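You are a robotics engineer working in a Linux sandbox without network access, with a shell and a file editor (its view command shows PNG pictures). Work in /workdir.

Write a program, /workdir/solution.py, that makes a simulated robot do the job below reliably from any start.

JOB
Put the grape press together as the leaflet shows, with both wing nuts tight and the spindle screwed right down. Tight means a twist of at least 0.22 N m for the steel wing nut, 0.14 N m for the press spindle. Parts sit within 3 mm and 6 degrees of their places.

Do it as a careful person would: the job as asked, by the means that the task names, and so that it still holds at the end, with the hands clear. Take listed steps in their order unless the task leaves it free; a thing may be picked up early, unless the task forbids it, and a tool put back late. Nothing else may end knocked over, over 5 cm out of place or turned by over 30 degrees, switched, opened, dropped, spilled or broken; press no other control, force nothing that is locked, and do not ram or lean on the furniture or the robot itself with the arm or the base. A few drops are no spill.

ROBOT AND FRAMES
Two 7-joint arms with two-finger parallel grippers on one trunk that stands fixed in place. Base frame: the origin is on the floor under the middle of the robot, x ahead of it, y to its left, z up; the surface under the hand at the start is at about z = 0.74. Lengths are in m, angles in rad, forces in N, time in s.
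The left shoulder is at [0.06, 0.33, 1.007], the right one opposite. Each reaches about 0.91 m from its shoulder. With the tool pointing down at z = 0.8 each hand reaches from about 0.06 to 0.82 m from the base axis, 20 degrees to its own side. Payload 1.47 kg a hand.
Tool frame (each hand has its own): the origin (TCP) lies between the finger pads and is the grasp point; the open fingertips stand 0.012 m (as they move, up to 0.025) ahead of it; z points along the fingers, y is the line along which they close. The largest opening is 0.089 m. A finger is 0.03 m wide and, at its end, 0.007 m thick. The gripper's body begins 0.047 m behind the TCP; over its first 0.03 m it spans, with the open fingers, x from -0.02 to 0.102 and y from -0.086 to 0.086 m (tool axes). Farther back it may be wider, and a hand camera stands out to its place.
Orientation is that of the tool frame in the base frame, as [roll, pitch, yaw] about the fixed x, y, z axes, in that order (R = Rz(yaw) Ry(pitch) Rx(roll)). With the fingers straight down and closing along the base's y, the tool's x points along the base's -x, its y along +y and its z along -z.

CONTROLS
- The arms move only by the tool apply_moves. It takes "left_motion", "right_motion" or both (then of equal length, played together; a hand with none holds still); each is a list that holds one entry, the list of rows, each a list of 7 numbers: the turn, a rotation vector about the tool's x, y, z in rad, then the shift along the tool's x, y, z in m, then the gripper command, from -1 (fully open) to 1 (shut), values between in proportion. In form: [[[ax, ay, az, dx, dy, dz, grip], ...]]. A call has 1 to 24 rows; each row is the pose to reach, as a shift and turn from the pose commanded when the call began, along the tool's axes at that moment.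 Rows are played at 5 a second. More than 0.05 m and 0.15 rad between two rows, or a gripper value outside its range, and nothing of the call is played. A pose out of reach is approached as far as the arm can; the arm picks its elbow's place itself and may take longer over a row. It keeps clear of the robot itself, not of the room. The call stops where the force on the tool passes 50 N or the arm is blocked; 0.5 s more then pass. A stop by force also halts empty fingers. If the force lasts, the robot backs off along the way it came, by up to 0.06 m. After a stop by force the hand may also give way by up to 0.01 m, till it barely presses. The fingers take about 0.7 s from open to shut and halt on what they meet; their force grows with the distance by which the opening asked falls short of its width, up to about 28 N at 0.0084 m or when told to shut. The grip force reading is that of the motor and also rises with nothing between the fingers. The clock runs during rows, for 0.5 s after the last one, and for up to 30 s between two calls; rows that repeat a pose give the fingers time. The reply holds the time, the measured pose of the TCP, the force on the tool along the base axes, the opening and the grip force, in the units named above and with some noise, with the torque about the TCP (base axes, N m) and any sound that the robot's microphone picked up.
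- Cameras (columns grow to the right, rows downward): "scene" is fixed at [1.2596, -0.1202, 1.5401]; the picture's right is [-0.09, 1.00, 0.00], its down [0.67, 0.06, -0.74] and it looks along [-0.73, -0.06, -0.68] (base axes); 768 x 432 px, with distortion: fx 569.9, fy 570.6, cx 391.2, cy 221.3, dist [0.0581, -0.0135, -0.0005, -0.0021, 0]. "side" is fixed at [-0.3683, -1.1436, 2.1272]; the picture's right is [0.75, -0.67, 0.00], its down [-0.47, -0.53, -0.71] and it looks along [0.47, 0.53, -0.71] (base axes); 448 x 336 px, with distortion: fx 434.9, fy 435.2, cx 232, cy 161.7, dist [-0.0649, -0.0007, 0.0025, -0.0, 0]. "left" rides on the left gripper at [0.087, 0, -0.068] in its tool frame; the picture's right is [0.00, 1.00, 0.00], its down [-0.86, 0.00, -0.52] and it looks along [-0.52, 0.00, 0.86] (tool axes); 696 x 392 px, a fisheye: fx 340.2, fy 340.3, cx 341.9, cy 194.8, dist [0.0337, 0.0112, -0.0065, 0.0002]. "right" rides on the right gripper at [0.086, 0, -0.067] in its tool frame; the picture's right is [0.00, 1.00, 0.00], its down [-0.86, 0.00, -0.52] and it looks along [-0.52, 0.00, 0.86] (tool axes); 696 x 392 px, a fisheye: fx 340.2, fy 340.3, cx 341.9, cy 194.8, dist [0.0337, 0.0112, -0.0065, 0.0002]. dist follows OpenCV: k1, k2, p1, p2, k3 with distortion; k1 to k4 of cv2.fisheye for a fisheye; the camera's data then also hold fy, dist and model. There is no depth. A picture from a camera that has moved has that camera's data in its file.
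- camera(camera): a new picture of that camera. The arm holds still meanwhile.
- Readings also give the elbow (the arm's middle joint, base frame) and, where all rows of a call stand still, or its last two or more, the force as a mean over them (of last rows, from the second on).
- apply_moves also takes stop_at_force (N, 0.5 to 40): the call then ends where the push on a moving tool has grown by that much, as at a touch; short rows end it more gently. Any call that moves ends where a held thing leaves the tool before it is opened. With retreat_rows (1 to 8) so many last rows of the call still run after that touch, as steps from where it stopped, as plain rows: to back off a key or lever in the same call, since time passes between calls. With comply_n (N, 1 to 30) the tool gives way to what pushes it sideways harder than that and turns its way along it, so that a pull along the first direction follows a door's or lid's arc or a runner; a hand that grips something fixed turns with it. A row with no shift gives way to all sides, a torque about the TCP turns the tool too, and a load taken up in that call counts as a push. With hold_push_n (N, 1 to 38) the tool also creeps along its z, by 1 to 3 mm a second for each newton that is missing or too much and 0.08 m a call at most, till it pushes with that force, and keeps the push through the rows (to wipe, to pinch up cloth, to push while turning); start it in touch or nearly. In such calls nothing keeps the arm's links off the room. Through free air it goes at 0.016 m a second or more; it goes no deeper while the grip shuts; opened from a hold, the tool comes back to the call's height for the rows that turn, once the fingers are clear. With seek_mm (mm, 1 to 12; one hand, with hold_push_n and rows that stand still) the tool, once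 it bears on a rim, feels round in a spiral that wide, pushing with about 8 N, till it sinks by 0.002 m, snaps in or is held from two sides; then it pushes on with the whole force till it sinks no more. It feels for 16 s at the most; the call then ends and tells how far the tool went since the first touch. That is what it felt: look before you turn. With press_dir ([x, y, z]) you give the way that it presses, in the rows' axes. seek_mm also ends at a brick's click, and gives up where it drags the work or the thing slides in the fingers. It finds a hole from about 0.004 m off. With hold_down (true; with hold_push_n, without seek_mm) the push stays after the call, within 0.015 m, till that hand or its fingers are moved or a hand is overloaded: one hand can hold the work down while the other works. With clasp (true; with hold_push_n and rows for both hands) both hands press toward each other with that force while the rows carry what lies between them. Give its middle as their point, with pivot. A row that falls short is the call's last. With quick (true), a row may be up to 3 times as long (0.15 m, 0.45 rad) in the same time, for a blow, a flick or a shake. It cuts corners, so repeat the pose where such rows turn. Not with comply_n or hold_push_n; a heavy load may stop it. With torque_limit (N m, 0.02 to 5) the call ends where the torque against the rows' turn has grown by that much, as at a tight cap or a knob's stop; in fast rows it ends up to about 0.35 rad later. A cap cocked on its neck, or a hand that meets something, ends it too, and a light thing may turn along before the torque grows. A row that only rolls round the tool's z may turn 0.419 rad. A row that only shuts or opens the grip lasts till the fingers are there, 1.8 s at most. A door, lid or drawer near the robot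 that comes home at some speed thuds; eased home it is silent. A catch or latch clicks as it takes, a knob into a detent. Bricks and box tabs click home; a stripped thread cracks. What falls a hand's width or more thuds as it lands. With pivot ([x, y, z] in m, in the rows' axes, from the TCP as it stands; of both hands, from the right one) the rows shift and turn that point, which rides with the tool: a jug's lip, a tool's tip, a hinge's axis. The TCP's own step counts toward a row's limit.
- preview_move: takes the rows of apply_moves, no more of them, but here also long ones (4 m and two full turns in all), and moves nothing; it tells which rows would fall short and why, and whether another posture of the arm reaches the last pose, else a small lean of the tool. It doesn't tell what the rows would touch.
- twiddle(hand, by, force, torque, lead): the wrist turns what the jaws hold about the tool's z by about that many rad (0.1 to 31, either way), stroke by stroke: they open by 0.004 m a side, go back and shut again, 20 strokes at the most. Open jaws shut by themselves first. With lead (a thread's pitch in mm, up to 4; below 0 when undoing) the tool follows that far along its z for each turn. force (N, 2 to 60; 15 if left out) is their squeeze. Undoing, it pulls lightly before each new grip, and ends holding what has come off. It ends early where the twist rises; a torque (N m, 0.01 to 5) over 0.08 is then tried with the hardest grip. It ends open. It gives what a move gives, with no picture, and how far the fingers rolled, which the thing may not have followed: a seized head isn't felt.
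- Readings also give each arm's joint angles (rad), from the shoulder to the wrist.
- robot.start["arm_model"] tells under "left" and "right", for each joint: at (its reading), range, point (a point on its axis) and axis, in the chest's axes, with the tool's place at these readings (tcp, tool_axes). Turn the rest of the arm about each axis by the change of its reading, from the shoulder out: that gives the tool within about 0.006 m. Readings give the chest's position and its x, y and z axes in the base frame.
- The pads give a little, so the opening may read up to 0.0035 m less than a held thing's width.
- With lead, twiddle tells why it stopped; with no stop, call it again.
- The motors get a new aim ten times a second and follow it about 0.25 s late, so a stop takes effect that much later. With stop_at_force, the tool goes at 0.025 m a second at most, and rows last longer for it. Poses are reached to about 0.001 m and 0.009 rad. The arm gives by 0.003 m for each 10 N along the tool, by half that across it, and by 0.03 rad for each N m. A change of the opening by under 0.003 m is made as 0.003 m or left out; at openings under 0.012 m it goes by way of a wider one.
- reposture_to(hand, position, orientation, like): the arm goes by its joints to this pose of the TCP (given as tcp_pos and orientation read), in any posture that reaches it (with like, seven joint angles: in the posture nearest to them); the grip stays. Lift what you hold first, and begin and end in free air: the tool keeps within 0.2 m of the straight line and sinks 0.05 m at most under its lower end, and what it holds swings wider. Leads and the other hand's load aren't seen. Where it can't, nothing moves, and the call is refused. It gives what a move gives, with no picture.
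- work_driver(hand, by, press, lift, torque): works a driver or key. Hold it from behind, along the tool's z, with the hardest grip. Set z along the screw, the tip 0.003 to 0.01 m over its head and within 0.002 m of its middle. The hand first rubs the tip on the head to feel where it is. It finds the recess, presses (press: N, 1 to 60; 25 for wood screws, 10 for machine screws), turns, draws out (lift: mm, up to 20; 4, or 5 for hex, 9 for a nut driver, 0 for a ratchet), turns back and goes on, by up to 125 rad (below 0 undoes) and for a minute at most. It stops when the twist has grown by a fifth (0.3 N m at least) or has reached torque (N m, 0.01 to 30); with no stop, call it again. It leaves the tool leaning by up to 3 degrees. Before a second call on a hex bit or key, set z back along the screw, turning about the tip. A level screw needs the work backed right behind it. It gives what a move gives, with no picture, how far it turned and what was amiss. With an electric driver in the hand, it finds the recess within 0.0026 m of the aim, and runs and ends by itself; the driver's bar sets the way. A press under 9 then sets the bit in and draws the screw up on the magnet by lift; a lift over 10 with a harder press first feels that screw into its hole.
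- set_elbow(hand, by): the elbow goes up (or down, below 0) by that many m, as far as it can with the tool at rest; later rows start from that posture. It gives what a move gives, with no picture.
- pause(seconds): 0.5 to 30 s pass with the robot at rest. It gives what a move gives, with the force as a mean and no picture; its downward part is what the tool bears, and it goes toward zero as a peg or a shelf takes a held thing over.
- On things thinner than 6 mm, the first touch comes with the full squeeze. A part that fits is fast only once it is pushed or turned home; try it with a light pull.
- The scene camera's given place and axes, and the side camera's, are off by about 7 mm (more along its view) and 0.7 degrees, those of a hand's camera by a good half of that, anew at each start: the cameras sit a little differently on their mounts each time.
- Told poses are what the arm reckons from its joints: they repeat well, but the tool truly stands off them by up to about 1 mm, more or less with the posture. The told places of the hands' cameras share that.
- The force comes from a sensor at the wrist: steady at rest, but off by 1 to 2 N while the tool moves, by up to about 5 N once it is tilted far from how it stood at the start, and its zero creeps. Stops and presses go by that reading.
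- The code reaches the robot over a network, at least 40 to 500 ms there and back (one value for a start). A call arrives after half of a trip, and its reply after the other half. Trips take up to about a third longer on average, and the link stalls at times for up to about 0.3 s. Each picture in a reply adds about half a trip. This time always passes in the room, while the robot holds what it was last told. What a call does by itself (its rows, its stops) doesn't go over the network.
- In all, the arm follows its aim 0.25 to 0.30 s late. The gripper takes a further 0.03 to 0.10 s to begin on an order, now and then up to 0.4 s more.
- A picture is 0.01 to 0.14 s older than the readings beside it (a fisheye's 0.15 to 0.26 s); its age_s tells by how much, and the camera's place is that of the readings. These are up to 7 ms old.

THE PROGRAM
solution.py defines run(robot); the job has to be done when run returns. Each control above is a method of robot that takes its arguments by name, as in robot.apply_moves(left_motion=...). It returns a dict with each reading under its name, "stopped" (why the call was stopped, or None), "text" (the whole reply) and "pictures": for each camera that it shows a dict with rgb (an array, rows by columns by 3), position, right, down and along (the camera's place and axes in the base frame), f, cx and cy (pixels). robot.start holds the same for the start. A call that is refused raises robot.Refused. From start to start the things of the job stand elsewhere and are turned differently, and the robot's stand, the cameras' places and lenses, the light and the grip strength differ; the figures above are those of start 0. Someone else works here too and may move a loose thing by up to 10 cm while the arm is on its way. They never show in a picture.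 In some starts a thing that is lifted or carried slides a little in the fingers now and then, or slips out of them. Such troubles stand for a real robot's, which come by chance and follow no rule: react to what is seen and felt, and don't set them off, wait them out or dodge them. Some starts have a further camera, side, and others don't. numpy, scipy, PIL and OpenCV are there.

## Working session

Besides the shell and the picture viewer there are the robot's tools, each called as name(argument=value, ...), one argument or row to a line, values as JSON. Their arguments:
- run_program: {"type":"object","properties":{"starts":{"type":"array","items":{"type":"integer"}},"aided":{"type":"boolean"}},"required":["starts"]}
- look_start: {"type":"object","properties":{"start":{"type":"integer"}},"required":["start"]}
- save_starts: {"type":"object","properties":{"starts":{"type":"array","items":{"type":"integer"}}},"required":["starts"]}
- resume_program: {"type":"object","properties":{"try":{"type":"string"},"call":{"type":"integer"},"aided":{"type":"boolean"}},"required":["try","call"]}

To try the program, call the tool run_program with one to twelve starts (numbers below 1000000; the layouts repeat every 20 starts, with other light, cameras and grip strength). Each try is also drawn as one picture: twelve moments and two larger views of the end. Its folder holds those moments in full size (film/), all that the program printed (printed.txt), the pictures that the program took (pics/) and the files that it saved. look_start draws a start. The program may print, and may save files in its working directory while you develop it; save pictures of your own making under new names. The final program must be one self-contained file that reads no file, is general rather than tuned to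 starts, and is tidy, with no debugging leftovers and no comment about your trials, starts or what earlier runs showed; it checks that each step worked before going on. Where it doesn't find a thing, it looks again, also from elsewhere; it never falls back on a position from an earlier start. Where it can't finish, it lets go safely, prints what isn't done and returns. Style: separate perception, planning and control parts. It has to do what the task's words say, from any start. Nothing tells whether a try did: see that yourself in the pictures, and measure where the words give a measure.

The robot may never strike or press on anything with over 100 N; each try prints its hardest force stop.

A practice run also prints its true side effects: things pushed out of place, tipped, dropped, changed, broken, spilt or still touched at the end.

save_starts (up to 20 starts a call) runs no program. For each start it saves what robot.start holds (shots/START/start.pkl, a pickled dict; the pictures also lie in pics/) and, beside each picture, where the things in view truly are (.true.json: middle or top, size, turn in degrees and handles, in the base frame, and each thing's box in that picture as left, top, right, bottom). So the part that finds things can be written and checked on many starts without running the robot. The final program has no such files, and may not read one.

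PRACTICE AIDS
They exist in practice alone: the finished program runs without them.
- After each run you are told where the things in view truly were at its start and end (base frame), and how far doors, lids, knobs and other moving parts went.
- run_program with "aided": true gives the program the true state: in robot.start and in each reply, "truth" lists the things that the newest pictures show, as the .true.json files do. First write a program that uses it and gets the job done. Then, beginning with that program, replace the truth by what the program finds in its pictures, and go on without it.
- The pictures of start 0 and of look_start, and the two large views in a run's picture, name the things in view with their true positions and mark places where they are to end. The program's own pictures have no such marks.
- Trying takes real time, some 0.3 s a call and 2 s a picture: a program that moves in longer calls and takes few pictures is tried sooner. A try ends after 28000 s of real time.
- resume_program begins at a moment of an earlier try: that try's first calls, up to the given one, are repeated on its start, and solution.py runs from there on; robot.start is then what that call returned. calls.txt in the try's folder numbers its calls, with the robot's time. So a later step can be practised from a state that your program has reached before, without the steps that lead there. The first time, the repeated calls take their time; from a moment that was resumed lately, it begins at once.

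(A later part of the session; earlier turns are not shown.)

```bash
cd /workdir && cat src/p0_head.py src/p1_geometry.py src/p2_models.py
```

```text
"""Assembles the grape press in the leaflet's order: plate, staves, hoop, collars, yoke, wing nuts, spindle.

The file has five parts: geometry, models of the things, perception, planning and control; the job's steps come last.
"""
import itertools
import math

import cv2
import numpy as np
from scipy.optimize import least_squares
from scipy.spatial import cKDTree
from scipy.spatial.transform import Rotation


# ======================================================================================================================
# Geometry: poses and simple solids
# ======================================================================================================================

X, Y, Z = np.eye(3)
CORNERS = np.array(list(itertools.product((0, 1), repeat=3)))


def turned(vector):
    return Rotation.from_rotvec(vector).as_matrix()


def rotation_vector(matrix):
    return Rotation.from_matrix(matrix[:3, :3]).as_rotvec()


def pose(position=(0, 0, 0), rotation=None):
    result = np.eye(4)
    result[:3, 3] = position
    if rotation is not None:
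        result[:3, :3] = rotation
    return result


def shift(x=0.0, y=0.0, z=0.0):
    return pose((x, y, z))


def turn(axis, angle):
    return pose(rotation=turned(axis * angle))


def inverse(frame):
    return pose(-frame[:3, 3] @ frame[:3, :3], frame[:3, :3].T)


def carry(frame, points):
    return np.asarray(points, float) @ frame[:3, :3].T + frame[:3, 3]


def yaw_of(frame):
    return math.atan2(frame[1, 0], frame[0, 0])


def wrap(angle, period=2 * math.pi):
    return (angle + period / 2) % period - period / 2


def unit(vectors):
    return vectors / (np.linalg.norm(vectors, axis=-1, keepdims=True) + 1e-12)


def apart(first, second):
    """Level distance between two poses."""
    return float(np.linalg.norm(first[:2, 3] - second[:2, 3]))


def between(start, end, stride=0.04, twist=0.13):
    """Poses along the straight way from start (left out) to end."""
    offset, rotation = end[:3, 3] - start[:3, 3], rotation_vector(inverse(start) @ end)
    count = max(1, math.ceil(max(np.linalg.norm(offset) / stride, np.linalg.norm(rotation) / twist)))
    return [pose(start[:3, 3] + offset * share, start[:3, :3] @ turned(rotation * share))
            for share in np.arange(1, count + 1) / count]


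def few(items, count):
    """So many of the items, evenly picked."""
    return items[np.linspace(0, len(items) - 1, count).round().astype(int)]


def spaced(start, end, step):
    """Points spread along a line, and its direction at each."""
    count = max(1, round(float(np.linalg.norm(end - start)) / step))
    share = (np.arange(count)[:, None] + 0.5) / count
    return start + share * (end - start), np.tile(unit(end - start), (count, 1))


class Solid:
    """A convex outline drawn out along z from low to high, perhaps with a bore, placed by a frame.

    lines names the edges that show in pictures: t(op), b(ottom), s(ide), and the bore's top h(ole) and f(oot).
    """

    def __init__(self, low, high, frame, lines):
        self.low, self.high, self.lines = low, high, lines
        self.frame = np.eye(4) if frame is None else frame
        self.back = inverse(self.frame)

    def placed(self, frame, lines=None):
        other = object.__new__(type(self))
        other.__dict__.update(self.__dict__)
        Solid.__init__(other, self.low, self.high, frame @ self.frame, self.lines if lines is None else lines)
        return other

    def distance(self, points):
        """Signed distance of points from the surface."""
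        local = carry(self.back, points)
        side = self.level_distance(local[..., :2])
        end = np.maximum(self.low - local[..., 2], local[..., 2] - self.high)
        return np.hypot(np.maximum(side, 0), np.maximum(end, 0)) + np.minimum(np.maximum(side, end), 0)

    def hides(self, points, eye):
        """Which of the points the solid hides from the eye."""
        start = carry(self.back, points)
        way = carry(self.back, eye) - start
        way[np.abs(way) < 1e-9] = 1e-9
        ends = (np.array([self.low, self.high]) - start[:, 2:]) / way[:, 2:]
        enter, leave = self.level_span(start[:, :2], way[:, :2], False)
        enter = np.maximum(np.maximum(enter, ends.min(1)), 0)
        leave = np.minimum(np.minimum(leave, ends.max(1)), 1)
        hidden = leave > enter
        if self.bore:
            bore_enter, bore_leave = self.level_span(start[:, :2], way[:, :2], True)
            hidden &= (bore_enter > enter) | (bore_leave < leave)
        return hidden

    def skin(self, step):
        """Points spread over the side and both ends."""
        rim = self.rim(False, step)[0]
        if isinstance(self, Prism):
            rim = np.r_[rim, self.corners]
        middle = rim.mean(0)
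        inner = self.rim(True, step)[0] if self.bore else middle[None]
        across = float(np.linalg.norm(rim - inner[0], axis=1).min())
        share = np.linalg.norm(inner - middle, axis=1).mean() / np.linalg.norm(rim - middle, axis=1).mean()
        face = np.concatenate([middle + (rim - middle) * scale for scale in np.linspace(share, 1, 2 + int(across / step / 1.5))])
        heights = np.linspace(self.low, self.high, 2 + int((self.high - self.low) / step))
        return carry(self.frame, np.concatenate([rim + Z * height for height in heights[1:-1]]
                                                + [face + Z * self.low, face + Z * self.high]))

    def edges(self, eye, step):
        """Points on the edges that face the eye, their directions, and a way from each into the solid."""
        eye = carry(self.back, eye)
        found = [(np.zeros((0, 3)),) * 3]
        for letter, inner, height, up in (("t", False, self.high, 1), ("b", False, self.low, -1),
                                          ("h", True, self.high, 1), ("f", True, self.low, -1)):
            if letter in self.lines and (self.bore or not inner):
                points, along = self.rim(inner, step)
                points = points + Z * height
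                outward = np.cross(along, Z) * (-1 if inner else 1)
                seen = (np.sum((eye - points) * outward, 1) > 0) | ((eye[2] - height) * up > 0)
                found.append((points[seen], along[seen], -outward[seen] - Z * up))
        if "s" in self.lines:
            for foot, inward in self.uprights(eye):
                points, along = spaced(foot + Z * self.low, foot + Z * self.high, step)
                found.append((points, along, np.tile(inward, (len(points), 1))))
        points, along, inward = (np.concatenate(part) for part in zip(*found))
        return carry(self.frame, points), along @ self.back[:3, :3], inward @ self.back[:3, :3]


class Cylinder(Solid):
    def __init__(self, radius, low, high, frame=None, bore=0.0, lines="tbsh"):
        super().__init__(low, high, frame, lines)
        self.radius, self.bore = radius, bore

    def level_distance(self, points):
        radius = np.linalg.norm(points, axis=-1)
        return np.maximum(radius - self.radius, self.bore - radius) if self.bore else radius - self.radius

    def level_span(self, start, way, inner):
        square, mixed = np.sum(way * way, 1), np.sum(start * way, 1)
        root = mixed ** 2 - square * (np.sum(start * start, 1) - (self.bore if inner else self.radius) ** 2)
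        half = np.where(root > 0, np.sqrt(np.abs(root)) / square, -1e9)
        return -mixed / square - half, -mixed / square + half

    def rim(self, inner, step):
        radius = self.bore if inner else self.radius
        angles = np.linspace(0, 2 * math.pi, max(12, round(2 * math.pi * radius / step)), endpoint=False)
        outward = np.stack([np.cos(angles), np.sin(angles), 0 * angles], 1)
        return outward * radius, np.cross(Z, outward)

    def uprights(self, eye):
        distance = math.hypot(eye[0], eye[1])
        if distance <= self.radius:
            return []
        angles = math.atan2(eye[1], eye[0]) + np.array([1, -1]) * math.acos(self.radius / distance)
        return [(way * self.radius, -way) for way in np.stack([np.cos(angles), np.sin(angles), [0, 0]], 1)]


class Prism(Solid):
    """Its corners run anticlockwise; a bore is the same outline, scaled by that factor."""

    def __init__(self, corners, low, high, frame=None, bore=0.0, lines="tbsh"):
        super().__init__(low, high, frame, lines)
        self.corners, self.bore = np.c_[np.array(corners, float), np.zeros(len(corners))], bore
        self.normals = unit(np.cross(np.roll(self.corners, -1, 0) - self.corners, Z))[:, :2]
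        self.offsets = np.sum(self.normals * self.corners[:, :2], 1)
        self.radius = float(np.linalg.norm(self.corners, axis=1).max())

    def level_distance(self, points):
        along = points @ self.normals.T
        outer = (along - self.offsets).max(-1)
        return np.maximum(outer, -(along - self.offsets * self.bore).max(-1)) if self.bore else outer

    def level_span(self, start, way, inner):
        rate = way @ self.normals.T
        rate[np.abs(rate) < 1e-12] = 1e-12
        meets = (self.offsets * (self.bore if inner else 1) - start @ self.normals.T) / rate
        return np.where(rate < 0, meets, -1e9).max(1), np.where(rate > 0, meets, 1e9).min(1)

    def rim(self, inner, step):
        corners = self.corners * (self.bore if inner else 1)
        sides = [spaced(a, b, step) for a, b in zip(corners, np.roll(corners, -1, 0))]
        return tuple(np.concatenate(part) for part in zip(*sides))

    def uprights(self, eye):
        facing = self.normals @ eye[:2] > self.offsets
        inward = -unit(np.c_[self.normals + np.roll(self.normals, 1, 0), np.zeros(len(facing))])
        return [(self.corners[i], inward[i]) for i in np.flatnonzero(facing | np.roll(facing, 1))]


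def box(xs, ys, zs, frame=None, lines="tbs"):
    (x0, x1), (y0, y1) = (sorted(span) if np.ndim(span) else (-span, span) for span in (xs, ys))
    return Prism([(x0, y0), (x1, y0), (x1, y1), (x0, y1)], zs[0], zs[1], frame, lines=lines)


def placed(solids, frame, lines=None):
    return [solid.placed(frame, lines) for solid in solids]


def visible_edges(solids, eye, step, screens=()):
    """Points and directions of the solids' edges that neither the solids nor the screens hide from the eye."""
    parts = [solid.edges(eye, step) for solid in solids]
    owner = np.concatenate([np.full(len(part[0]), index) for index, part in enumerate(parts)])
    points, along, inward = (np.concatenate(part) for part in zip(*parts))
    probes, seen = points + 0.0002 * inward, np.ones(len(points), bool)
    for index, solid in enumerate(itertools.chain(solids, screens)):
        seen &= ~solid.hides(probes, eye) | (owner == index)
    return points[seen], along[seen], inward[seen]


# ======================================================================================================================
# Models: the hand, and the things of the job (in metres; each thing stands on z = 0 of its own frame)
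# ======================================================================================================================

TABLE = 0.74
UPRIGHT = np.eye(4)
GREY, WARM, RED = range(3)
FULL_OPENING = 0.0888
GAP = 0.0045                # between a pad and a thing, while the hand comes and goes

POST_Y = 0.106
POST_TIP = 0.1725
POST_SHOULDER = 0.11
POCKET_RADIUS = 0.058
POCKET_MOUTH = 0.0487
BASE_FLOOR = 0.03
STAVE_HEIGHT = 0.085
HOOP_SKIRT = 0.013
COLLAR_HEIGHT = 0.03
YOKE_HEIGHT = 0.016
HUB_HEIGHT = 0.022
SLOTS = [shift(x, y, 0.014) for x in (-0.048, 0, 0.048) for y in (-0.03, 0.03)]


def fingertip(opening):
    """How far the fingertips stand ahead of the TCP: the fingers swing on links."""
    return -0.03 + math.sqrt(0.055 ** 2 - (opening / 2 - 0.0089) ** 2)


def hand_boxes(opening, tip):
    """The hand as boxes in the tool's frame, each as its lowest and its highest corner."""
    half = opening / 2
    finger = np.array([((-0.015, half, tip - 0.04), (0.015, half + 0.007, tip)),
                       ((-0.012, half, tip - 0.04), (0.012, half + 0.013, tip - 0.01)),
                       ((-0.018, half, -0.06), (0.018, half + 0.021, tip - 0.035)),
                       ((-0.012, half, -0.08), (0.012, half + 0.047, tip - 0.062))])
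    body = np.array([((-0.02, -0.052, -0.07), (0.02, 0.052, -0.047)),
                     ((-0.039, -0.052, -0.16), (0.039, 0.052, -0.07)),
                     ((-0.054, -0.018, -0.125), (0, 0.018, -0.083)),
                     ((0.03, -0.016, -0.135), (0.09, 0.016, -0.09)),
                     ((0.074, -0.016, -0.105), (0.112, 0.016, -0.06)),
                     ((-0.046, -0.046, -0.29), (0.046, 0.046, -0.16))])
    return np.concatenate([finger, np.sort(finger * (1, -1, 1), 1), body])


def finger_screens(opening):
    """What the fingers hide from the hand's own camera, with a margin."""
    boxes = hand_boxes(opening, fingertip(opening))[:9] + np.array([[-0.001], [0.001]])
    return [box(*corners.T) for corners in boxes]


class Grip:
    """A way to hold a thing: the tool's pose in the thing's frame.

    The pads close along closing on the point, which lies bite behind the fingertips and aside from their middle.
    The fingers point along toward, swung by lean about the closing line, away from the camera's side.
    cant is how the thing is to be tipped when this grip stands it on the table, to keep the pads off the top.
    """

    def __init__(self, point, closing, toward, width, bite, lean=0.0, aside=0.0, cost=0.0, cant=None, gap=GAP):
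        axes = np.c_[np.cross(closing, toward), closing, toward] @ turned(-Y * lean)
        self.tool = pose(point, axes) @ shift(-aside, 0, bite - fingertip(width))
        self.width, self.cost, self.opening = width, cost, width + 2 * gap
        self.cant = np.eye(4) if cant is None else cant
        self.boxes = hand_boxes(self.opening, fingertip(width))


class Kind:
    """A sort of thing: its solids and hue, the turns that leave it alike, its grips, and the ways it rests on a table.

    A thing that rolls is gripped alike however it has rolled. The highlights on a shiny one pass for edges.
    """

    def __init__(self, name, solids, hue, symmetry=1, grips=(), rests=(UPRIGHT,), step=0.004, reversible=False, rolls=False, shiny=False):
        self.name, self.solids, self.hue, self.step, self.reversible = name, solids, hue, step, reversible
        self.symmetry, self.grips, self.rests, self.rolls, self.shiny = symmetry, list(grips), list(rests), rolls, shiny
        points = np.concatenate([solid.skin(step) for solid in solids])
        self.skin = points[np.unique(np.round(points / (0.7 * step)), axis=0, return_index=True)[1]]
        self.bounds = np.array([points.min(0), points.max(0)])
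        self.middle = self.bounds.mean(0)
        self.radius = float(np.linalg.norm(points - self.middle, axis=1).max())
        self.girth = float(np.linalg.norm((points - self.middle)[:, :2], axis=1).max())
        self.turns = [turn(Z, 2 * math.pi * index / symmetry) for index in range(symmetry)]
        if reversible:
            self.turns += [like @ pose(2 * self.middle) @ turn(X, math.pi) for like in self.turns]
        self.core = few(self.skin + 0.002 * unit(self.middle - self.skin), 30)
        self.sketches = {}

    def sketch(self, eye):
        """Some points on the edges that show from about this eye, and their directions."""
        key = tuple(np.round(5 * unit(eye - self.middle)))
        if key not in self.sketches:
            points, along, _ = visible_edges(self.solids, self.middle + 0.3 * unit(np.array(key)), self.step * 0.75)
            self.sketches[key] = few(points, 40 + int(400 * self.radius)), few(along, 40 + int(400 * self.radius))
        return self.sketches[key]

    def sides(self, frame):
        """The turns that bring each like side of a thing in this pose to the hand. They take the roll out of one that lies."""
        x, y, z = frame[2, :3]
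        if not self.rolls or abs(z) > 0.7:
            return self.turns
        return [turn(Z, math.atan2(y, x) - math.pi / 2) @ like for like in self.turns if abs(like[0, 0]) > 0.999]

    def distance(self, first, second):
        """How far the thing's farthest corner is apart in two poses."""
        corners = self.bounds[CORNERS, np.arange(3)]
        return min(np.linalg.norm(carry(first, corners) - carry(second @ like, corners), axis=1).max() for like in self.turns)

    def resting_turns(self, step, rests=None):
        """Rotations, about so many radians apart, in which the thing rests on a table."""
        spans = [(rest, 2 * math.pi / (self.symmetry if rest[2, 2] > 0.9 else 1 + self.reversible)) for rest in rests or self.rests]
        return [turned(Z * yaw) @ rest[:3, :3] for rest, span in spans
                for yaw in np.linspace(0, span, math.ceil(span / step - 1e-6), endpoint=False)]

    def all_turns(self, arc):
        """Rotations that leave no point of the thing farther than about arc from the next one."""
        step, span = min(arc / self.radius, 0.5), 2 * math.pi / self.symmetry
        spins = np.linspace(0, span, math.ceil(span / max(min(arc / self.girth, 0.5), 0.27)), endpoint=False)
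        return [turned(Z * yaw) @ turned(X * tilt) @ turned(Z * spin)
                for tilt in np.arange(0, math.pi / (1 + self.reversible) + step / 2, step)
                for yaw in np.linspace(0, 2 * math.pi, 1 + int(2 * math.pi * abs(math.sin(tilt)) / step), endpoint=False) for spin in spins]


def lying(height, dip=0.0):
    return shift(z=height) @ turn(X, math.pi / 2 + dip)


def twelve_sides(apothem):
    angles = np.arange(12) * math.pi / 6
    return np.c_[np.cos(angles), np.sin(angles)] * apothem / math.cos(math.pi / 12)


def base_solids():
    """The base's x points away from the spout."""
    solids = [Prism(twelve_sides(outer), BASE_FLOOR, POCKET_MOUTH, bore=inner / outer, lines="th")
              for inner, outer in ((0.0485, 0.0515), (0.0645, 0.0675))]
    wedge = [(0.0545, -0.001), (0.0645, -0.0037), (0.0645, 0.0037), (0.0545, 0.001)]
    solids += [Prism(wedge, BASE_FLOOR, POCKET_MOUTH, turn(Z, index * math.pi / 6), lines="t") for index in range(12)]
    solids += [Cylinder(0.094, BASE_FLOOR, 0.0425, bore=0.0896, lines="thf"), Cylinder(0.094, 0.014, BASE_FLOOR, lines="b"),
               Cylinder(0.08, 0, 0.014, lines=""), box((-0.118, -0.09), 0.011, (0.02, 0.036), lines="t")]
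    for side in (1, -1):
        solids += [box(0.014, (side * 0.09, side * 0.12), (0.014, 0.031), lines="t"),
                   Cylinder(0.0078, 0.031, POST_SHOULDER, shift(y=side * POST_Y), lines="ts"),
                   Cylinder(0.0036, POST_SHOULDER, POST_TIP, shift(y=side * POST_Y), lines="ts")]
    return solids


def yoke_solids():
    solids = [Cylinder(0.0175, 0, HUB_HEIGHT, bore=0.0065)]
    for side in (1, -1):
        solids += [box((side * 0.013, side * 0.098), 0.011, (0, YOKE_HEIGHT), lines="tb"),
                   Cylinder(0.014, 0, YOKE_HEIGHT, shift(side * POST_Y), bore=0.005)]
    return solids


def nut_solids():
    wing = np.array([(8, 2), (21.5, 9.1), (24.4, 14.8), (23.9, 22.6), (18.1, 25.7), (11.1, 21.3), (7.4, 12.6)]) / 1000
    return [Cylinder(0.009, 0, 0.0125, bore=0.0049)] + [
        Prism(wing, -0.002, 0.002, turn(Z, angle) @ turn(X, math.pi / 2), lines="tb") for angle in (0, math.pi)]


def leaflet_solids():
    """A slanted sheet on a card, with its panels' frames, and rings that stand for its drawings."""
    slant = shift(z=0.004) @ turn(Y, -1.05)
    solids = [Prism([(0.004, 0), (0.18, 0), (0.145, 0.245)], -0.19, 0.19, turn(X, math.pi / 2), lines=""),
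              box((0, 0.19), 0.21, (0, 0.003), lines=""), box((0, 0.3), 0.21, (-0.003, 0), slant, "t"),
              box((0.091, 0.18), 0.2, (0.0005, 0.0006), slant, "t")]
    drawings = [*itertools.product((0.125, 0.207), (0.148, 0.048, -0.052, -0.152)), (0.04, 0.15), (0.042, 0.022), (0.045, -0.128)]
    return solids + [Cylinder(0.022, 0.0005, 0.0006, slant @ shift(*spot), bore=0.012, lines="th") for spot in drawings]


def from_above(point, closing, width, bite, leans, cost=0.0):
    return [Grip(point, closing, -Z, width, bite, lean, cost=cost + 2 * abs(lean)) for lean in leans]


def from_side(point, width, bite, leans=(0.0,), closing=X, cost=0.0):
    """Grips from above on a lying thing."""
    return [Grip(point, side * closing, np.cross(closing, Z), width, bite, lean, 0.02 * lean, cost + 2 * abs(lean))
            for lean in leans for side in (1, -1)]


def for_raising(point, width, bite, aside, closing=X, edge=0.0, tip=0.0):
    """Slanted grips on a lying thing, by a corner of the pads. They stand it up, tipped about an edge of its foot if need be."""
    cant = shift(y=-edge) @ turn(X, tip) @ shift(y=edge)
    return [Grip(point, side * closing, np.cross(closing, Z), width, bite, -side * 0.8, side * aside, 1 - 0.5 * side, cant) for side in (1, -1)]


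def on_neck(height, depth, lean, cost, tilt=0.0):
    """Grips on the lying spindle's neck. The pads reach lowest at that height along it, so deep under its axis.

    lean swings the fingers toward its tip, tilt turns them about it.
    """
    closing, toward = turned(Z * tilt) @ X, turned(Z * tilt) @ -Y
    return [Grip(Z * height + toward * depth, side * closing, toward, 0.02, 0.0, -side * lean, -side * np.sign(lean) * 0.015, cost - 0.5 * side * lean)
            for side in (1, -1)]


LEANS = (0.0, -0.2, 0.2, -0.4, 0.4, -0.6)

BASE = Kind("base", base_solids(), RED)
LEAFLET = Kind("leaflet", leaflet_solids(), GREY, step=0.012)
STAND = Kind("stand", [box(0.03, 0.03, (0, 0.01)), Cylinder(0.016, 0.01, 0.075, bore=0.008, lines="tsh")], WARM, 4)
RACK = Kind("rack", [box(0.075, 0.05, (0, 0.012))] + [
    box(0.066, (y - 0.0024, y + 0.0024), (0.012, 0.034), lines="t") for y in (-0.0396, -0.0204, 0.0204, 0.0396)], WARM, 2, step=0.006)

STAVE_GRIPS = from_above((0, 0, 0.079), Y, 0.01, 0.007, LEANS) + from_above((0, 0, 0.079), X, 0.024, 0.007, LEANS, 2.0)
STAVE = Kind("stave", [box(0.012, 0.005, (0, STAVE_HEIGHT))], WARM, 2,
             STAVE_GRIPS + for_raising((0, 0, 0.07), 0.024, 0.002, -0.0125) + for_raising((0, 0, 0.07), 0.01, 0.006, -0.009, Y)
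             + from_side((0, 0, 0.0425), 0.024, 0.0035, cost=1.0) + from_side((0, 0, 0.068), 0.024, 0.0035, cost=1.5)
             + from_side((0, 0, 0.0425), 0.01, 0.005, closing=Y, cost=1.0),
             [UPRIGHT, lying(0.005), lying(0.012) @ turn(Z, math.pi / 2)], reversible=True)
FULL_RACK = Kind("rack of staves", RACK.solids + [solid for slot in SLOTS for solid in placed(STAVE.solids, slot)], WARM, 2)

PLATE_GRIPS = from_above((0, 0, 0.054), Y, 0.023, 0.012, LEANS)
PLATE = Kind("plate", [Cylinder(0.047, 0, 0.012), Cylinder(0.0215, 0.012, 0.016, lines="t"),
                       Cylinder(0.0115, 0.016, 0.066, lines="ts")], WARM, 24, PLATE_GRIPS)

HOOP_GRIPS = from_above((0, 0.0625, 0.01), Y, 0.016, 0.0075, (0.0,))
HOOP = Kind("hoop", [Cylinder(0.0705, HOOP_SKIRT, 0.016, bore=0.0558, lines="thf"),
                     Cylinder(0.0705, 0, HOOP_SKIRT, bore=0.067, lines="bs")], GREY, 24, HOOP_GRIPS)

COLLAR_GRIPS = from_above((0, 0, 0.02), Y, 0.022, 0.008, LEANS)
COLLAR = Kind("collar", [Cylinder(0.011, 0, COLLAR_HEIGHT, bore=0.005)], WARM, 24,
              COLLAR_GRIPS + for_raising((0, 0, 0.0235), 0.022, 0.006, -0.009, edge=0.011, tip=0.16)
              + from_side((0, 0, 0.015), 0.022, 0.005, LEANS[:5], cost=1.0),
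              [UPRIGHT, lying(0.011)], reversible=True, rolls=True)

YOKE_GRIPS = [Grip((0, 0, 0.011), Y, -Z, 0.035, 0.007), Grip((0, 0, 0.013), Y, -Z, 0.035, 0.006, cost=1.0, gap=0.0025)]
YOKE = Kind("yoke", yoke_solids(), RED, 2, YOKE_GRIPS)

WING_GRIP = Grip((0, 0, 0.021), Y, -Z, 0.004, 0.003)
NUT = Kind("wing nut", nut_solids(), GREY, 2,
           [WING_GRIP] + from_above((0, 0, 0.018), X, 0.049, 0.004, (0.0, -0.3, 0.3), 1.0)
           + for_raising((0, 0, 0.017), 0.049, 0.0055, -0.0098, edge=0.009, tip=0.3)
           + from_side((0, 0, 0.017), 0.049, 0.0045, (0.0, -0.25, 0.25, -0.49, 0.49))
           + [Grip((0, 0, 0.012), side * Z, -Y, 0.023, 0.0055, lean, cost=1.5) for side in (1, -1) for lean in (0.0, -0.15, 0.15)],
           [UPRIGHT, lying(0.009), lying(0.0138, 0.49)] + [lying(0.009) @ turn(Z, roll) for roll in (-0.29, 0.29)], 0.003)

HANDLE_GRIP = Grip((0, 0, 0.092), Y, -Z, 0.014, 0.005)
SPINDLE_GRIPS = on_neck(0.061, 0.0085, 0.85, 1.0)
SPINDLE = Kind("spindle", [Cylinder(0.0042, 0, 0.058, lines="bs"), Cylinder(0.01, 0.058, 0.084, lines="bs"),
                           box(0.026, 0.007, (0.084, 0.097))], GREY, 2,
               SPINDLE_GRIPS + on_neck(0.064, 0.0075, 0.0, 0.0) + on_neck(0.071, 0.0085, 0.35, 0.7) + on_neck(0.051, 0.0085, -0.35, 0.7)
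               + on_neck(0.063, 0.0085, -0.85, 2.5) + on_neck(0.064, 0.0045, 0.0, 1.5, 0.2) + on_neck(0.064, 0.0045, 0.0, 1.5, -0.2),
               [lying(0.01)], rolls=True, shiny=True)

SHOVING = Grip((0, 0, 0), Y, -Z, 0.0, 0.0, gap=0.0)


class Thread:
    """How a thing is screwed: by which grip, how far the fingers open to pass it, its pitch, its way down, its last twist."""

    def __init__(self, grip, opening, pitch, travel, twist):
        self.grip, self.opening, self.pitch, self.travel, self.twist = grip, opening, pitch, travel, twist


class Seat:
    """A place in the press, as a pose in the base's frame, and how a thing is put there.

    The thing is brought to drop over its place. On the way it is looked at from rise higher, and may catch up to mouth higher;
    the opening is then felt for within seek_mm. On a thread, height is how far it has yet to go down, and started tells
    that the thread has taken it.
    """

    def __init__(self, kind, place, grips, rise, mouth, drop=0.0, thread=None, seek_mm=2):
        self.kind, self.place, self.grips, self.rise, self.mouth, self.drop = kind, place, grips, rise, mouth, drop
        self.thread, self.seek_mm = thread, seek_mm
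        self.thing, self.height, self.started, self.tight, self.done = None, 0.0, False, False, False

    def holds(self, offset, higher=0.0):
        """Whether a thing with this pose in the place's frame sits in the seat, or at most so much higher."""
        for like in self.kind.turns:
            frame = offset @ like
            x, y, z = carry(frame, self.kind.middle) - self.kind.middle
            if (math.hypot(x, y) < 0.003 and (-0.006 if self.thread else -0.004) < z < 0.004 + higher and frame[2, 2] > math.cos(0.1)
                    and (self.thread or abs(yaw_of(frame)) < 0.14)):
                return True
        return False

    def reckon(self, seen):
        """Sets height by the one that is seen. A thing not yet turned stands on the thread's start, or has slid right past it."""
        if not self.started:
            self.started = seen > self.thread.travel / 2
            seen = self.thread.travel * self.started
        self.height = float(np.clip(seen, 0, self.thread.travel))


def leaflet_steps():
    """The seats of each step; those of one step may be filled in any order. The first six pockets lie away from the spout."""
    pockets = [Seat(STAVE, turn(Z, angle) @ shift(POCKET_RADIUS, 0, BASE_FLOOR) @ turn(Z, math.pi / 2), STAVE_GRIPS, 0.1, 0.019)
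               for angle in np.radians(np.arange(-75, 285, 30))]
    posts = [shift(y=side * POST_Y) for side in (1, -1)]
    yoke = POST_SHOULDER + COLLAR_HEIGHT
    stud, hub = Thread(WING_GRIP, 0.06, 0.00125, 0.008, 0.33), Thread(HANDLE_GRIP, 0.064, 0.0025, 0.011, 0.2)
    return [[Seat(PLATE, shift(z=BASE_FLOOR), PLATE_GRIPS, 0.04, 0.019)], pockets[:6], pockets[6:],
            [Seat(HOOP, shift(z=BASE_FLOOR + STAVE_HEIGHT - HOOP_SKIRT), HOOP_GRIPS, 0.03, 0.006, 0.011)],
            [Seat(COLLAR, post @ shift(z=POST_SHOULDER), COLLAR_GRIPS, 0.078, POST_TIP - POST_SHOULDER) for post in posts],
            [Seat(YOKE, shift(z=yoke) @ turn(Z, math.pi / 2), YOKE_GRIPS, 0.048, POST_TIP - yoke)],
            [Seat(NUT, post @ shift(z=yoke + YOKE_HEIGHT), [WING_GRIP], 0.028, 0.0085, stud.travel, stud) for post in posts],
            [Seat(SPINDLE, shift(z=yoke + HUB_HEIGHT - 0.058), SPINDLE_GRIPS, 0.054, 0.044, 0.018, hub, 4)]]
```

```bash
cd /workdir && cat src/p3a_views.py src/p3b_search.py src/p3c_scene.py
```

```text
# ======================================================================================================================
# Perception: pictures, and the fitting of models to their edges
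# ======================================================================================================================

class Mount:
    """How a hand camera truly sits, against its told place: a shift and a turn in the camera's axes."""

    def __init__(self):
        self.error = np.zeros(6)
        self.doubt = np.array([0.005, 0.005, 0.008, 0.008, 0.008, 0.008])


def told_place(picture):
    left, _, right = np.linalg.svd(np.array([picture["right"], picture["down"], picture["along"]], float).T)
    return pose(picture["position"], left @ right)


class View:
    """A hand camera's picture, with the tool's pose and the solids of the hand that stand in its way."""

    def __init__(self, picture, mount, tool, screens):
        self.mount, self.tool, self.screens = mount, tool, screens
        self.rgb = np.asarray(picture["rgb"], np.uint8)
        self.told = told_place(picture)
        self.focal = np.array([picture["f"], picture["fy"]], float)
        self.middle = np.array([picture["cx"], picture["cy"]], float)
        self.lens = np.r_[1.0, picture["dist"]][::-1]
        self.size = np.array(self.rgb.shape[1::-1])
        self.tone = cv2.GaussianBlur(np.log(self.rgb.astype(np.float32) + 12), (0, 0), 0.6)

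    @property
    def frame(self):
        return self.told @ pose(self.mount.error[:3], turned(self.mount.error[3:]))

    @property
    def eye(self):
        return self.frame[:3, 3]

    def project(self, points):
        local = carry(inverse(self.frame), points)
        radius = np.hypot(local[..., 0], local[..., 1]) + 1e-12
        angle = np.minimum(np.arctan2(radius, local[..., 2]), 1.4)
        return local[..., :2] * (angle * np.polyval(self.lens, angle ** 2) / radius)[..., None] * self.focal + self.middle

    def rays(self, pixels):
        flat = (np.asarray(pixels, float) - self.middle) / self.focal
        radius = angle = np.linalg.norm(flat, axis=-1, keepdims=True) + 1e-12
        for _ in range(8):
            angle = radius / np.polyval(self.lens, angle ** 2)
        return np.concatenate([flat * np.sin(angle) / radius, np.cos(angle)], -1) @ self.frame[:3, :3].T

    def inside(self, pixels, margin=4):
        return (np.all((pixels > margin) & (pixels < self.size - 1 - margin), -1)
                & (np.linalg.norm(pixels - self.middle, axis=-1) < 375))

    @staticmethod
    def read(image, pixels):
        pixels = np.asarray(pixels, np.float32)
        return cv2.remap(image, pixels[..., 0], pixels[..., 1], cv2.INTER_LINEAR, borderMode=cv2.BORDER_REPLICATE)

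    def find_edges(self, pixels, normals, reach):
        """Along each normal, the offset in pixels of the likeliest edge within reach, and its contrast."""
        steps = np.arange(-reach - 1.5, reach + 1.6, 0.5)
        tangents = normals[:, ::-1] * (1, -1)
        line = pixels[:, None] + steps[None, :, None] * normals[:, None]
        profile = sum(self.read(self.tone, line + side * tangents[:, None]) for side in (-1.2, 0, 1.2)) / 3
        change = profile[:, 4:] - profile[:, :-4]
        bright = change.mean(-1)
        contrast = np.sqrt(bright ** 2 + 3 * np.sum((change - bright[..., None]) ** 2, -1))
        steps, before, here, after = steps[3:-3], contrast[:, :-2], contrast[:, 1:-1], contrast[:, 2:]
        merit = np.where((here > before) & (here >= after), here / (here + 0.15), 0) * np.exp(-(steps / reach) ** 2)
        best = np.arange(len(pixels)), merit.argmax(1)
        fraction = (before[best] - after[best]) / np.minimum(before[best] - 2 * here[best] + after[best], -1e-6) / 2
        return steps[best[1]] + 0.5 * np.clip(fraction, -0.5, 0.5), np.where(merit[best] > 0, here[best], 0)


class Body:
    """A model and its pose. doubt tells how far it may shift along, and turn about, its own axes.

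    The pose of a body that is in_hand is given in the tool's frame.
    """

    def __init__(self, solids, frame, doubt, in_hand=False, screens=(), step=0.002):
        self.solids, self.frame, self.in_hand, self.screens, self.step = solids, frame, in_hand, screens, step
        self.doubt = np.maximum(np.array(doubt, float), 1e-7)
        self.support, self.count = 0.0, 0

    def outline(self, view):
        """The edge points, in the body's frame, that the view should show, and their directions."""
        frame = self.seen_frame(view)
        screens = placed(list(self.screens) + view.screens, inverse(frame))
        points, along, _ = visible_edges(self.solids, carry(inverse(frame), view.eye), self.step, screens)
        keep = view.inside(view.project(carry(frame, points)))
        return points[keep], along[keep]

    def seen_frame(self, view):
        return view.tool @ self.frame if self.in_hand else self.frame


def edge_terms(body, view, outline, reach):
    """For a body's outline in a view: the misses in pixels, their weights, and their slopes by body and by mount."""
    frame, camera = body.seen_frame(view), view.frame
    points = carry(frame, outline[0])
    pixels = view.project(points)
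    slopes = np.stack([view.project(points + 1e-5 * axis) - pixels for axis in (X, Y, Z)], -1) / 1e-5
    normals = unit(np.einsum("nij,nj->ni", slopes, outline[1] @ frame[:3, :3].T))[:, ::-1] * (1, -1)
    misses, contrast = view.find_edges(pixels, normals, reach)
    weights = np.clip((contrast - 0.02) / 0.1, 0, 1) * np.maximum(1 - (misses / (reach + 0.5)) ** 2, 0) ** 2
    pull = np.einsum("ni,nij->nj", normals, slopes)
    by_body, by_mount = (np.c_[pull @ f[:3, :3], np.cross(points - f[:3, 3], pull) @ f[:3, :3]] for f in (frame, camera))
    return misses, weights, by_body, -by_mount


def fit(sightings, reaches=(4, 3, 2, 1.5, 1), mounts=()):
    """Moves the bodies, and the mounts that are given, till the models' edges lie on those in the pictures.

    sightings is a list of (body, view). Afterwards each body's support is the share of its outline that was found.
    """
    bodies = list(dict.fromkeys(body for body, _ in sightings))
    slots = {entry: 6 * index + np.arange(6) for index, entry in enumerate([*bodies, *mounts])}
    stiffness = np.concatenate([entry.doubt for entry in slots]) ** -2.0
    moved = np.concatenate([np.zeros(6 * len(bodies))] + [mount.error for mount in mounts])
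    outlines = []
    for stage, reach in enumerate(reaches):
        if stage % 2 == 0:
            outlines = [(body, view, body.outline(view)) for body, view in sightings]
            outlines = [entry for entry in outlines if len(entry[2][0])]
        for _ in range(3):
            matrix, vector = np.diag(stiffness), -stiffness * moved
            for body in bodies:
                body.support, body.count = 0.0, 0
            for body, view, outline in outlines:
                misses, weights, slopes, by_mount = edge_terms(body, view, outline, reach)
                body.support += float(np.sum(weights > 0.15))
                body.count += len(weights)
                where = slots[body]
                if view.mount in slots:
                    slopes, where = np.c_[slopes, by_mount], np.r_[where, slots[view.mount]]
                matrix[np.ix_(where, where)] += slopes.T @ (slopes * weights[:, None])
                vector[where] += slopes.T @ (weights * misses)
            step = np.linalg.solve(matrix, vector)
            moved += step
            for body in bodies:
                body.frame = body.frame @ pose(step[slots[body]][:3], turned(step[slots[body]][3:]))
            for mount in mounts:
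                mount.error = moved[slots[mount]]
    for body in bodies:
        body.support /= max(body.count, 1)


# ======================================================================================================================
# Perception: searching the pictures for a thing
# ======================================================================================================================

BINS = 8                    # edges are sorted by their direction
UNKNOWN = 0.3               # what a point counts for that a picture cannot tell about


def disc(radius):
    return cv2.getStructuringElement(cv2.MORPH_ELLIPSE, (2 * radius + 1,) * 2)


def direction_bins(view, points, along):
    pixels = view.project(np.stack([points, points + 1e-4 * along]))
    way = pixels[1] - pixels[0]
    return pixels[0], np.round(np.arctan2(way[:, 1], way[:, 0]) * BINS / math.pi).astype(int) % BINS


def thin_edges(tone):
    """For each pixel, the strength of the edge that runs through it, and that edge's direction."""
    bright = tone.mean(-1, keepdims=True)
    layers = np.concatenate([bright, 1.7 * (tone - bright)], -1)
    dx, dy = (cv2.Sobel(layers, cv2.CV_32F, *order, scale=0.25) for order in ((1, 0), (0, 1)))
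    xx, yy, xy = (np.sum(a * b, -1) for a, b in ((dx, dx), (dy, dy), (dx, dy)))
    contrast, across = np.sqrt((xx + yy + np.hypot(xx - yy, 2 * xy)) / 2), np.arctan2(2 * xy, xx - yy) / 2
    grid = np.moveaxis(np.indices(contrast.shape)[::-1], 0, -1)
    step = np.stack([np.cos(across), np.sin(across)], -1)
    ridge = (contrast >= View.read(contrast, grid + step)) & (contrast >= View.read(contrast, grid - step))
    noise = 2 * np.percentile(contrast, 30)
    return ridge * np.clip((contrast - noise) / (contrast + 0.06), 0, 1), across + math.pi / 2


class Clues:
    """What a view shows beyond the known things: edges by direction, hues, and how far it sees freely."""

    def __init__(self, view, things=()):
        self.view, self.spreads = view, {}
        self.depth = np.full(view.size[::-1], 9.0, np.float32)
        self.cover(np.concatenate([solid.skin(0.003) for solid in view.screens]), 0.003)
        self.depth[~view.inside(np.moveaxis(np.indices(self.depth.shape)[::-1], 0, -1))] = 0
        strength, direction = thin_edges(view.tone)
        self.edges = np.array([100 * strength * np.maximum(np.cos(2 * (direction - index * math.pi / BINS)), 0)
                               for index in range(BINS)], np.uint8)
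        red, green, blue = np.moveaxis(cv2.GaussianBlur(view.tone, (0, 0), 1), -1, 0)
        ruddy = np.clip((red - 1.5 * green + 0.5 * blue - 0.2) / 0.2, 0, 1)
        tinted = np.clip((red - blue - 0.3) / 0.25, 0, 1)
        self.hues = (100 * np.array([1 - tinted, tinted * (1 - ruddy), tinted * ruddy])).astype(np.uint8)
        self.explain(things)

    def explain(self, things):
        """Takes note of what the things hide, and of the edges that are theirs."""
        view = self.view
        things = [thing for thing in things if view.inside(view.project(carry(thing.frame, few(thing.kind.skin, 40)))).any()]
        for thing in things:
            self.cover(carry(thing.frame, thing.kind.skin), thing.kind.step)
        explained = np.zeros_like(self.edges)
        for thing in things:
            points, along, _ = visible_edges(placed(thing.kind.solids, thing.frame), view.eye, 0.002)
            pixels, bins = direction_bins(view, points, along)
            seen = self.sees(points, pixels, 0.012)
            explained[(bins[seen], *pixels[seen].round().astype(int).T[::-1])] = 1
        for index in range(BINS) if things else ():
            known = cv2.dilate(explained[[index - 1, index, (index + 1) % BINS]].max(0), disc(2)) > 0
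            self.edges[index][known] = np.minimum(self.edges[index][known], int(100 * UNKNOWN))
            self.spreads = {}

    def cover(self, points, step):
        """Enters a surface, given by points so far apart, into the depth map."""
        pixels, depth = self.view.project(points), np.linalg.norm(points - self.view.eye, axis=1)
        inside = self.view.inside(pixels, 0)
        if inside.any():
            layer = np.full_like(self.depth, 9.0)
            np.minimum.at(layer, tuple(pixels[inside].round().astype(int).T[::-1]), depth[inside])
            radius = math.ceil(0.6 * step * self.view.focal[0] / np.median(depth[inside]))
            self.depth = np.minimum(self.depth, cv2.erode(layer, np.ones((2 * radius + 1,) * 2, np.uint8)))

    def indices(self, pixels):
        pixels = np.clip(pixels.round().astype(np.int32), 0, self.view.size - 1)
        return pixels[..., 1] * self.view.size[0] + pixels[..., 0]

    def sees(self, points, pixels, slack=0.006):
        return np.linalg.norm(points - self.view.eye, axis=-1) < self.depth.ravel()[self.indices(pixels)] + slack

    def layers(self, radius):
        """For each pixel, in percent: the edges spread by so many pixels, the hues, and that it is seen."""
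        if radius not in self.spreads:
            self.spreads = dict(list(self.spreads.items())[-1:])
            edges = [cv2.blur(cv2.dilate(layer, disc(radius)), (radius // 2 * 2 + 1,) * 2) for layer in self.edges]
            self.spreads[radius] = np.stack([*edges, *self.hues, np.full_like(edges[0], 100)], -1).reshape(-1, BINS + 4)
        return self.spreads[radius]

    def sample(self, points, radius):
        pixels = self.view.project(points)
        values = self.layers(radius)[self.indices(pixels)]
        values[~self.sees(points, pixels)] = [100 * UNKNOWN] * (BINS + 3) + [0]
        return values

    def rate(self, kind, frame):
        """How much of the thing shows, and how well the edges and the hues there bear the pose out."""
        points, along, _ = visible_edges(placed(kind.solids, frame), self.view.eye, 0.5 * kind.step)
        pixels, bins = direction_bins(self.view, points, along)
        seen = self.sees(points, pixels)
        if seen.sum() <= 0.3 * len(seen):
            return 0.0, 0.0, 0.0
        distance = np.linalg.norm(points.mean(0) - self.view.eye)
        edges = self.layers(2 if distance < 0.2 else 1)[self.indices(pixels[seen]), bins[seen]]
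        core = carry(frame, kind.core)
        pixels = self.view.project(core)
        hues = self.hues[kind.hue].ravel()[self.indices(pixels[self.sees(core, pixels)])]
        return seen.mean() / distance ** 2, edges.mean() / 100, hues.sum() / max(100 * len(hues), 1)

    def worth(self, points):
        """How well the view shows these points."""
        return float(np.mean(self.sees(points, self.view.project(points)) / np.linalg.norm(points - self.view.eye, axis=1) ** 2))


def best_clues(clues, points, count):
    ranked = sorted(((entry.worth(points), index) for index, entry in enumerate(clues)), reverse=True)[:count]
    return [clues[index] for worth, index in ranked if worth > 0.25 * ranked[0][0]]


def resting(kind, rotation):
    """The pose, so turned, in which the thing's middle is over the origin and its lowest point on the table."""
    middle = rotation @ kind.middle
    return pose((-middle[0], -middle[1], TABLE - (kind.skin @ rotation[2]).min()), rotation)


def match(kind, clues, centre, half, cell, rotations, rises=(0.0, 0.0)):
    """For each rotation, the best pose within half of centre and between the rises over the table, with its score."""
    frames = [shift(*centre[:2], rises[0]) @ resting(kind, rotation) for rotation in rotations]
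    span = np.concatenate([carry(frame, kind.bounds[CORNERS, np.arange(3)]) for frame in frames])
    steps = np.array([round(half / cell)] * 2 + [0])
    window = 2 * steps + 1 + (0, 0, round((rises[1] - rises[0]) / cell))
    low = span.min(0) - cell
    shape = np.ceil((span.max(0) - low) / cell).astype(int) + 1 + window
    grid = np.moveaxis(np.indices(shape[::-1], np.int16)[::-1], 0, -1)
    slabs = np.array_split(grid, min(1 + grid.size // 150000, len(grid)))
    volumes = []
    for entry in clues:
        radius = max(1, round(0.75 * cell * entry.view.focal[0] / np.linalg.norm(span.mean(0) - entry.view.eye)))
        volume = np.concatenate([entry.sample(low + cell * (slab - steps), radius) for slab in slabs])
        volume = np.ascontiguousarray(np.moveaxis(volume, -1, 0))
        volumes.append(np.lib.stride_tricks.sliding_window_view(volume, tuple(window[::-1]), (1, 2, 3)))

    def mean(volume, channels, points):
        cells = np.round((points - low) / cell).astype(int)
        return volume[(channels, *cells.T[::-1])].sum(0, np.uint16) / np.float32(100 * len(points))

    found = []
    for frame in frames:
        score, seen, back, core = 0, 0, inverse(frame), carry(frame, kind.core)
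        for entry, volume in zip(clues, volumes):
            points, along = kind.sketch(carry(back, entry.view.eye))
            points = carry(frame, points)
            score = score + 0.7 * mean(volume, direction_bins(entry.view, points, along @ frame[:3, :3].T)[1], points)
            score = score + 0.3 * mean(volume, BINS + kind.hue, core) - UNKNOWN
            seen = seen + mean(volume, BINS + 3, core[::3])
        score = UNKNOWN + score / (seen + 0.6)
        best = np.unravel_index(score.argmax(), score.shape)
        found.append((float(score[best]), pose(cell * (best[::-1] - steps)) @ frame))
    return found


# ======================================================================================================================
# Perception: what is where
# ======================================================================================================================

class Thing:
    """A thing of some kind, and its pose. A fitted one is in the press."""

    def __init__(self, kind, frame):
        self.kind, self.frame = kind, frame
        self.fitted, self.seen_close = False, False

    @property
    def middle(self):
        return carry(self.frame, self.kind.middle)


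class Scene:
    """The things on the table, as far as they are known."""

    def __init__(self, things=()):
        self.things = list(things)
        self.ground = np.zeros((0, 2), np.float32)

    def without(self, *things):
        return Scene(thing for thing in self.things if thing not in things)

    def of(self, kind):
        return [thing for thing in self.things if thing.kind is kind]

    def loose(self, kind):
        return [thing for thing in self.of(kind) if not thing.fitted]

    @property
    def base(self):
        return self.of(BASE)[0]

    def riders(self, carrier):
        """What goes along when a thing is moved: the base's fitted parts, or the staves in a rack's slots."""
        if carrier.kind is RACK:
            slots = np.array([carry(carrier.frame @ slot, STAVE.middle) for slot in SLOTS])
            return [stave for stave in self.loose(STAVE) if np.linalg.norm(slots - stave.middle, axis=1).min() < 0.008]
        return [thing for thing in self.things if thing.fitted and carrier.kind is BASE]

    def move(self, carrier, frame):
        for rider in self.riders(carrier):
            rider.frame = frame @ inverse(carrier.frame) @ rider.frame
        carrier.frame = frame

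    def note_ground(self):
        """The table reaches at least as far as the things that stand on it."""
        points = np.concatenate([carry(thing.frame, thing.kind.skin[::20]) for thing in self.things])
        self.ground = cv2.convexHull(points[points[:, 2] < TABLE + 0.02, :2].astype(np.float32))

    def on_ground(self, point, margin):
        return cv2.pointPolygonTest(self.ground, (float(point[0]), float(point[1])), True) > margin

    def clashes(self, kind, frame, without=None):
        """Whether a thing in this pose would stand inside a known one."""
        for thing in self.things:
            if thing is not without and np.linalg.norm(thing.middle - carry(frame, kind.middle)) < thing.kind.radius + kind.radius:
                offset = inverse(frame) @ thing.frame
                for outer, inner, offset in ((kind, thing.kind, offset), (thing.kind, kind, inverse(offset))):
                    points = carry(offset, few(inner.skin, 300))
                    if any(solid.distance(points).min() < -0.0055 for solid in outer.solids):
                        return True
        return False

    def screens(self, hidden, eyes):
        """The solids of the other things that may hide a thing from one of the eyes."""
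        solids = []
        for thing in self.things:
            for eye in eyes if thing is not hidden else ():
                sight = hidden.middle - eye
                share = np.clip((thing.middle - eye) @ sight / (sight @ sight), 0, 1)
                if np.linalg.norm(thing.middle - eye - share * sight) < thing.kind.radius + hidden.kind.radius:
                    solids += placed(thing.kind.solids, thing.frame)
                    break
        return solids

    def refine(self, things, views, doubt, reaches=(4, 3, 2, 1.5, 1), mounts=()):
        """For each thing: its pose as the views show it, and the share of its outline that they bear out.

        doubt tells how far it may be off, along and about level and upright axes.
        """
        levels = [pose(thing.middle) for thing in things]
        bodies = [Body(placed(thing.kind.solids, inverse(level) @ thing.frame), level, doubt, screens=self.screens(thing, [view.eye for view in views]))
                  for thing, level in zip(things, levels)]
        fit(list(itertools.product(bodies, views)), reaches, mounts)
        return [(body.frame @ inverse(level) @ thing.frame, body.support) for thing, level, body in zip(things, levels, bodies)]
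```

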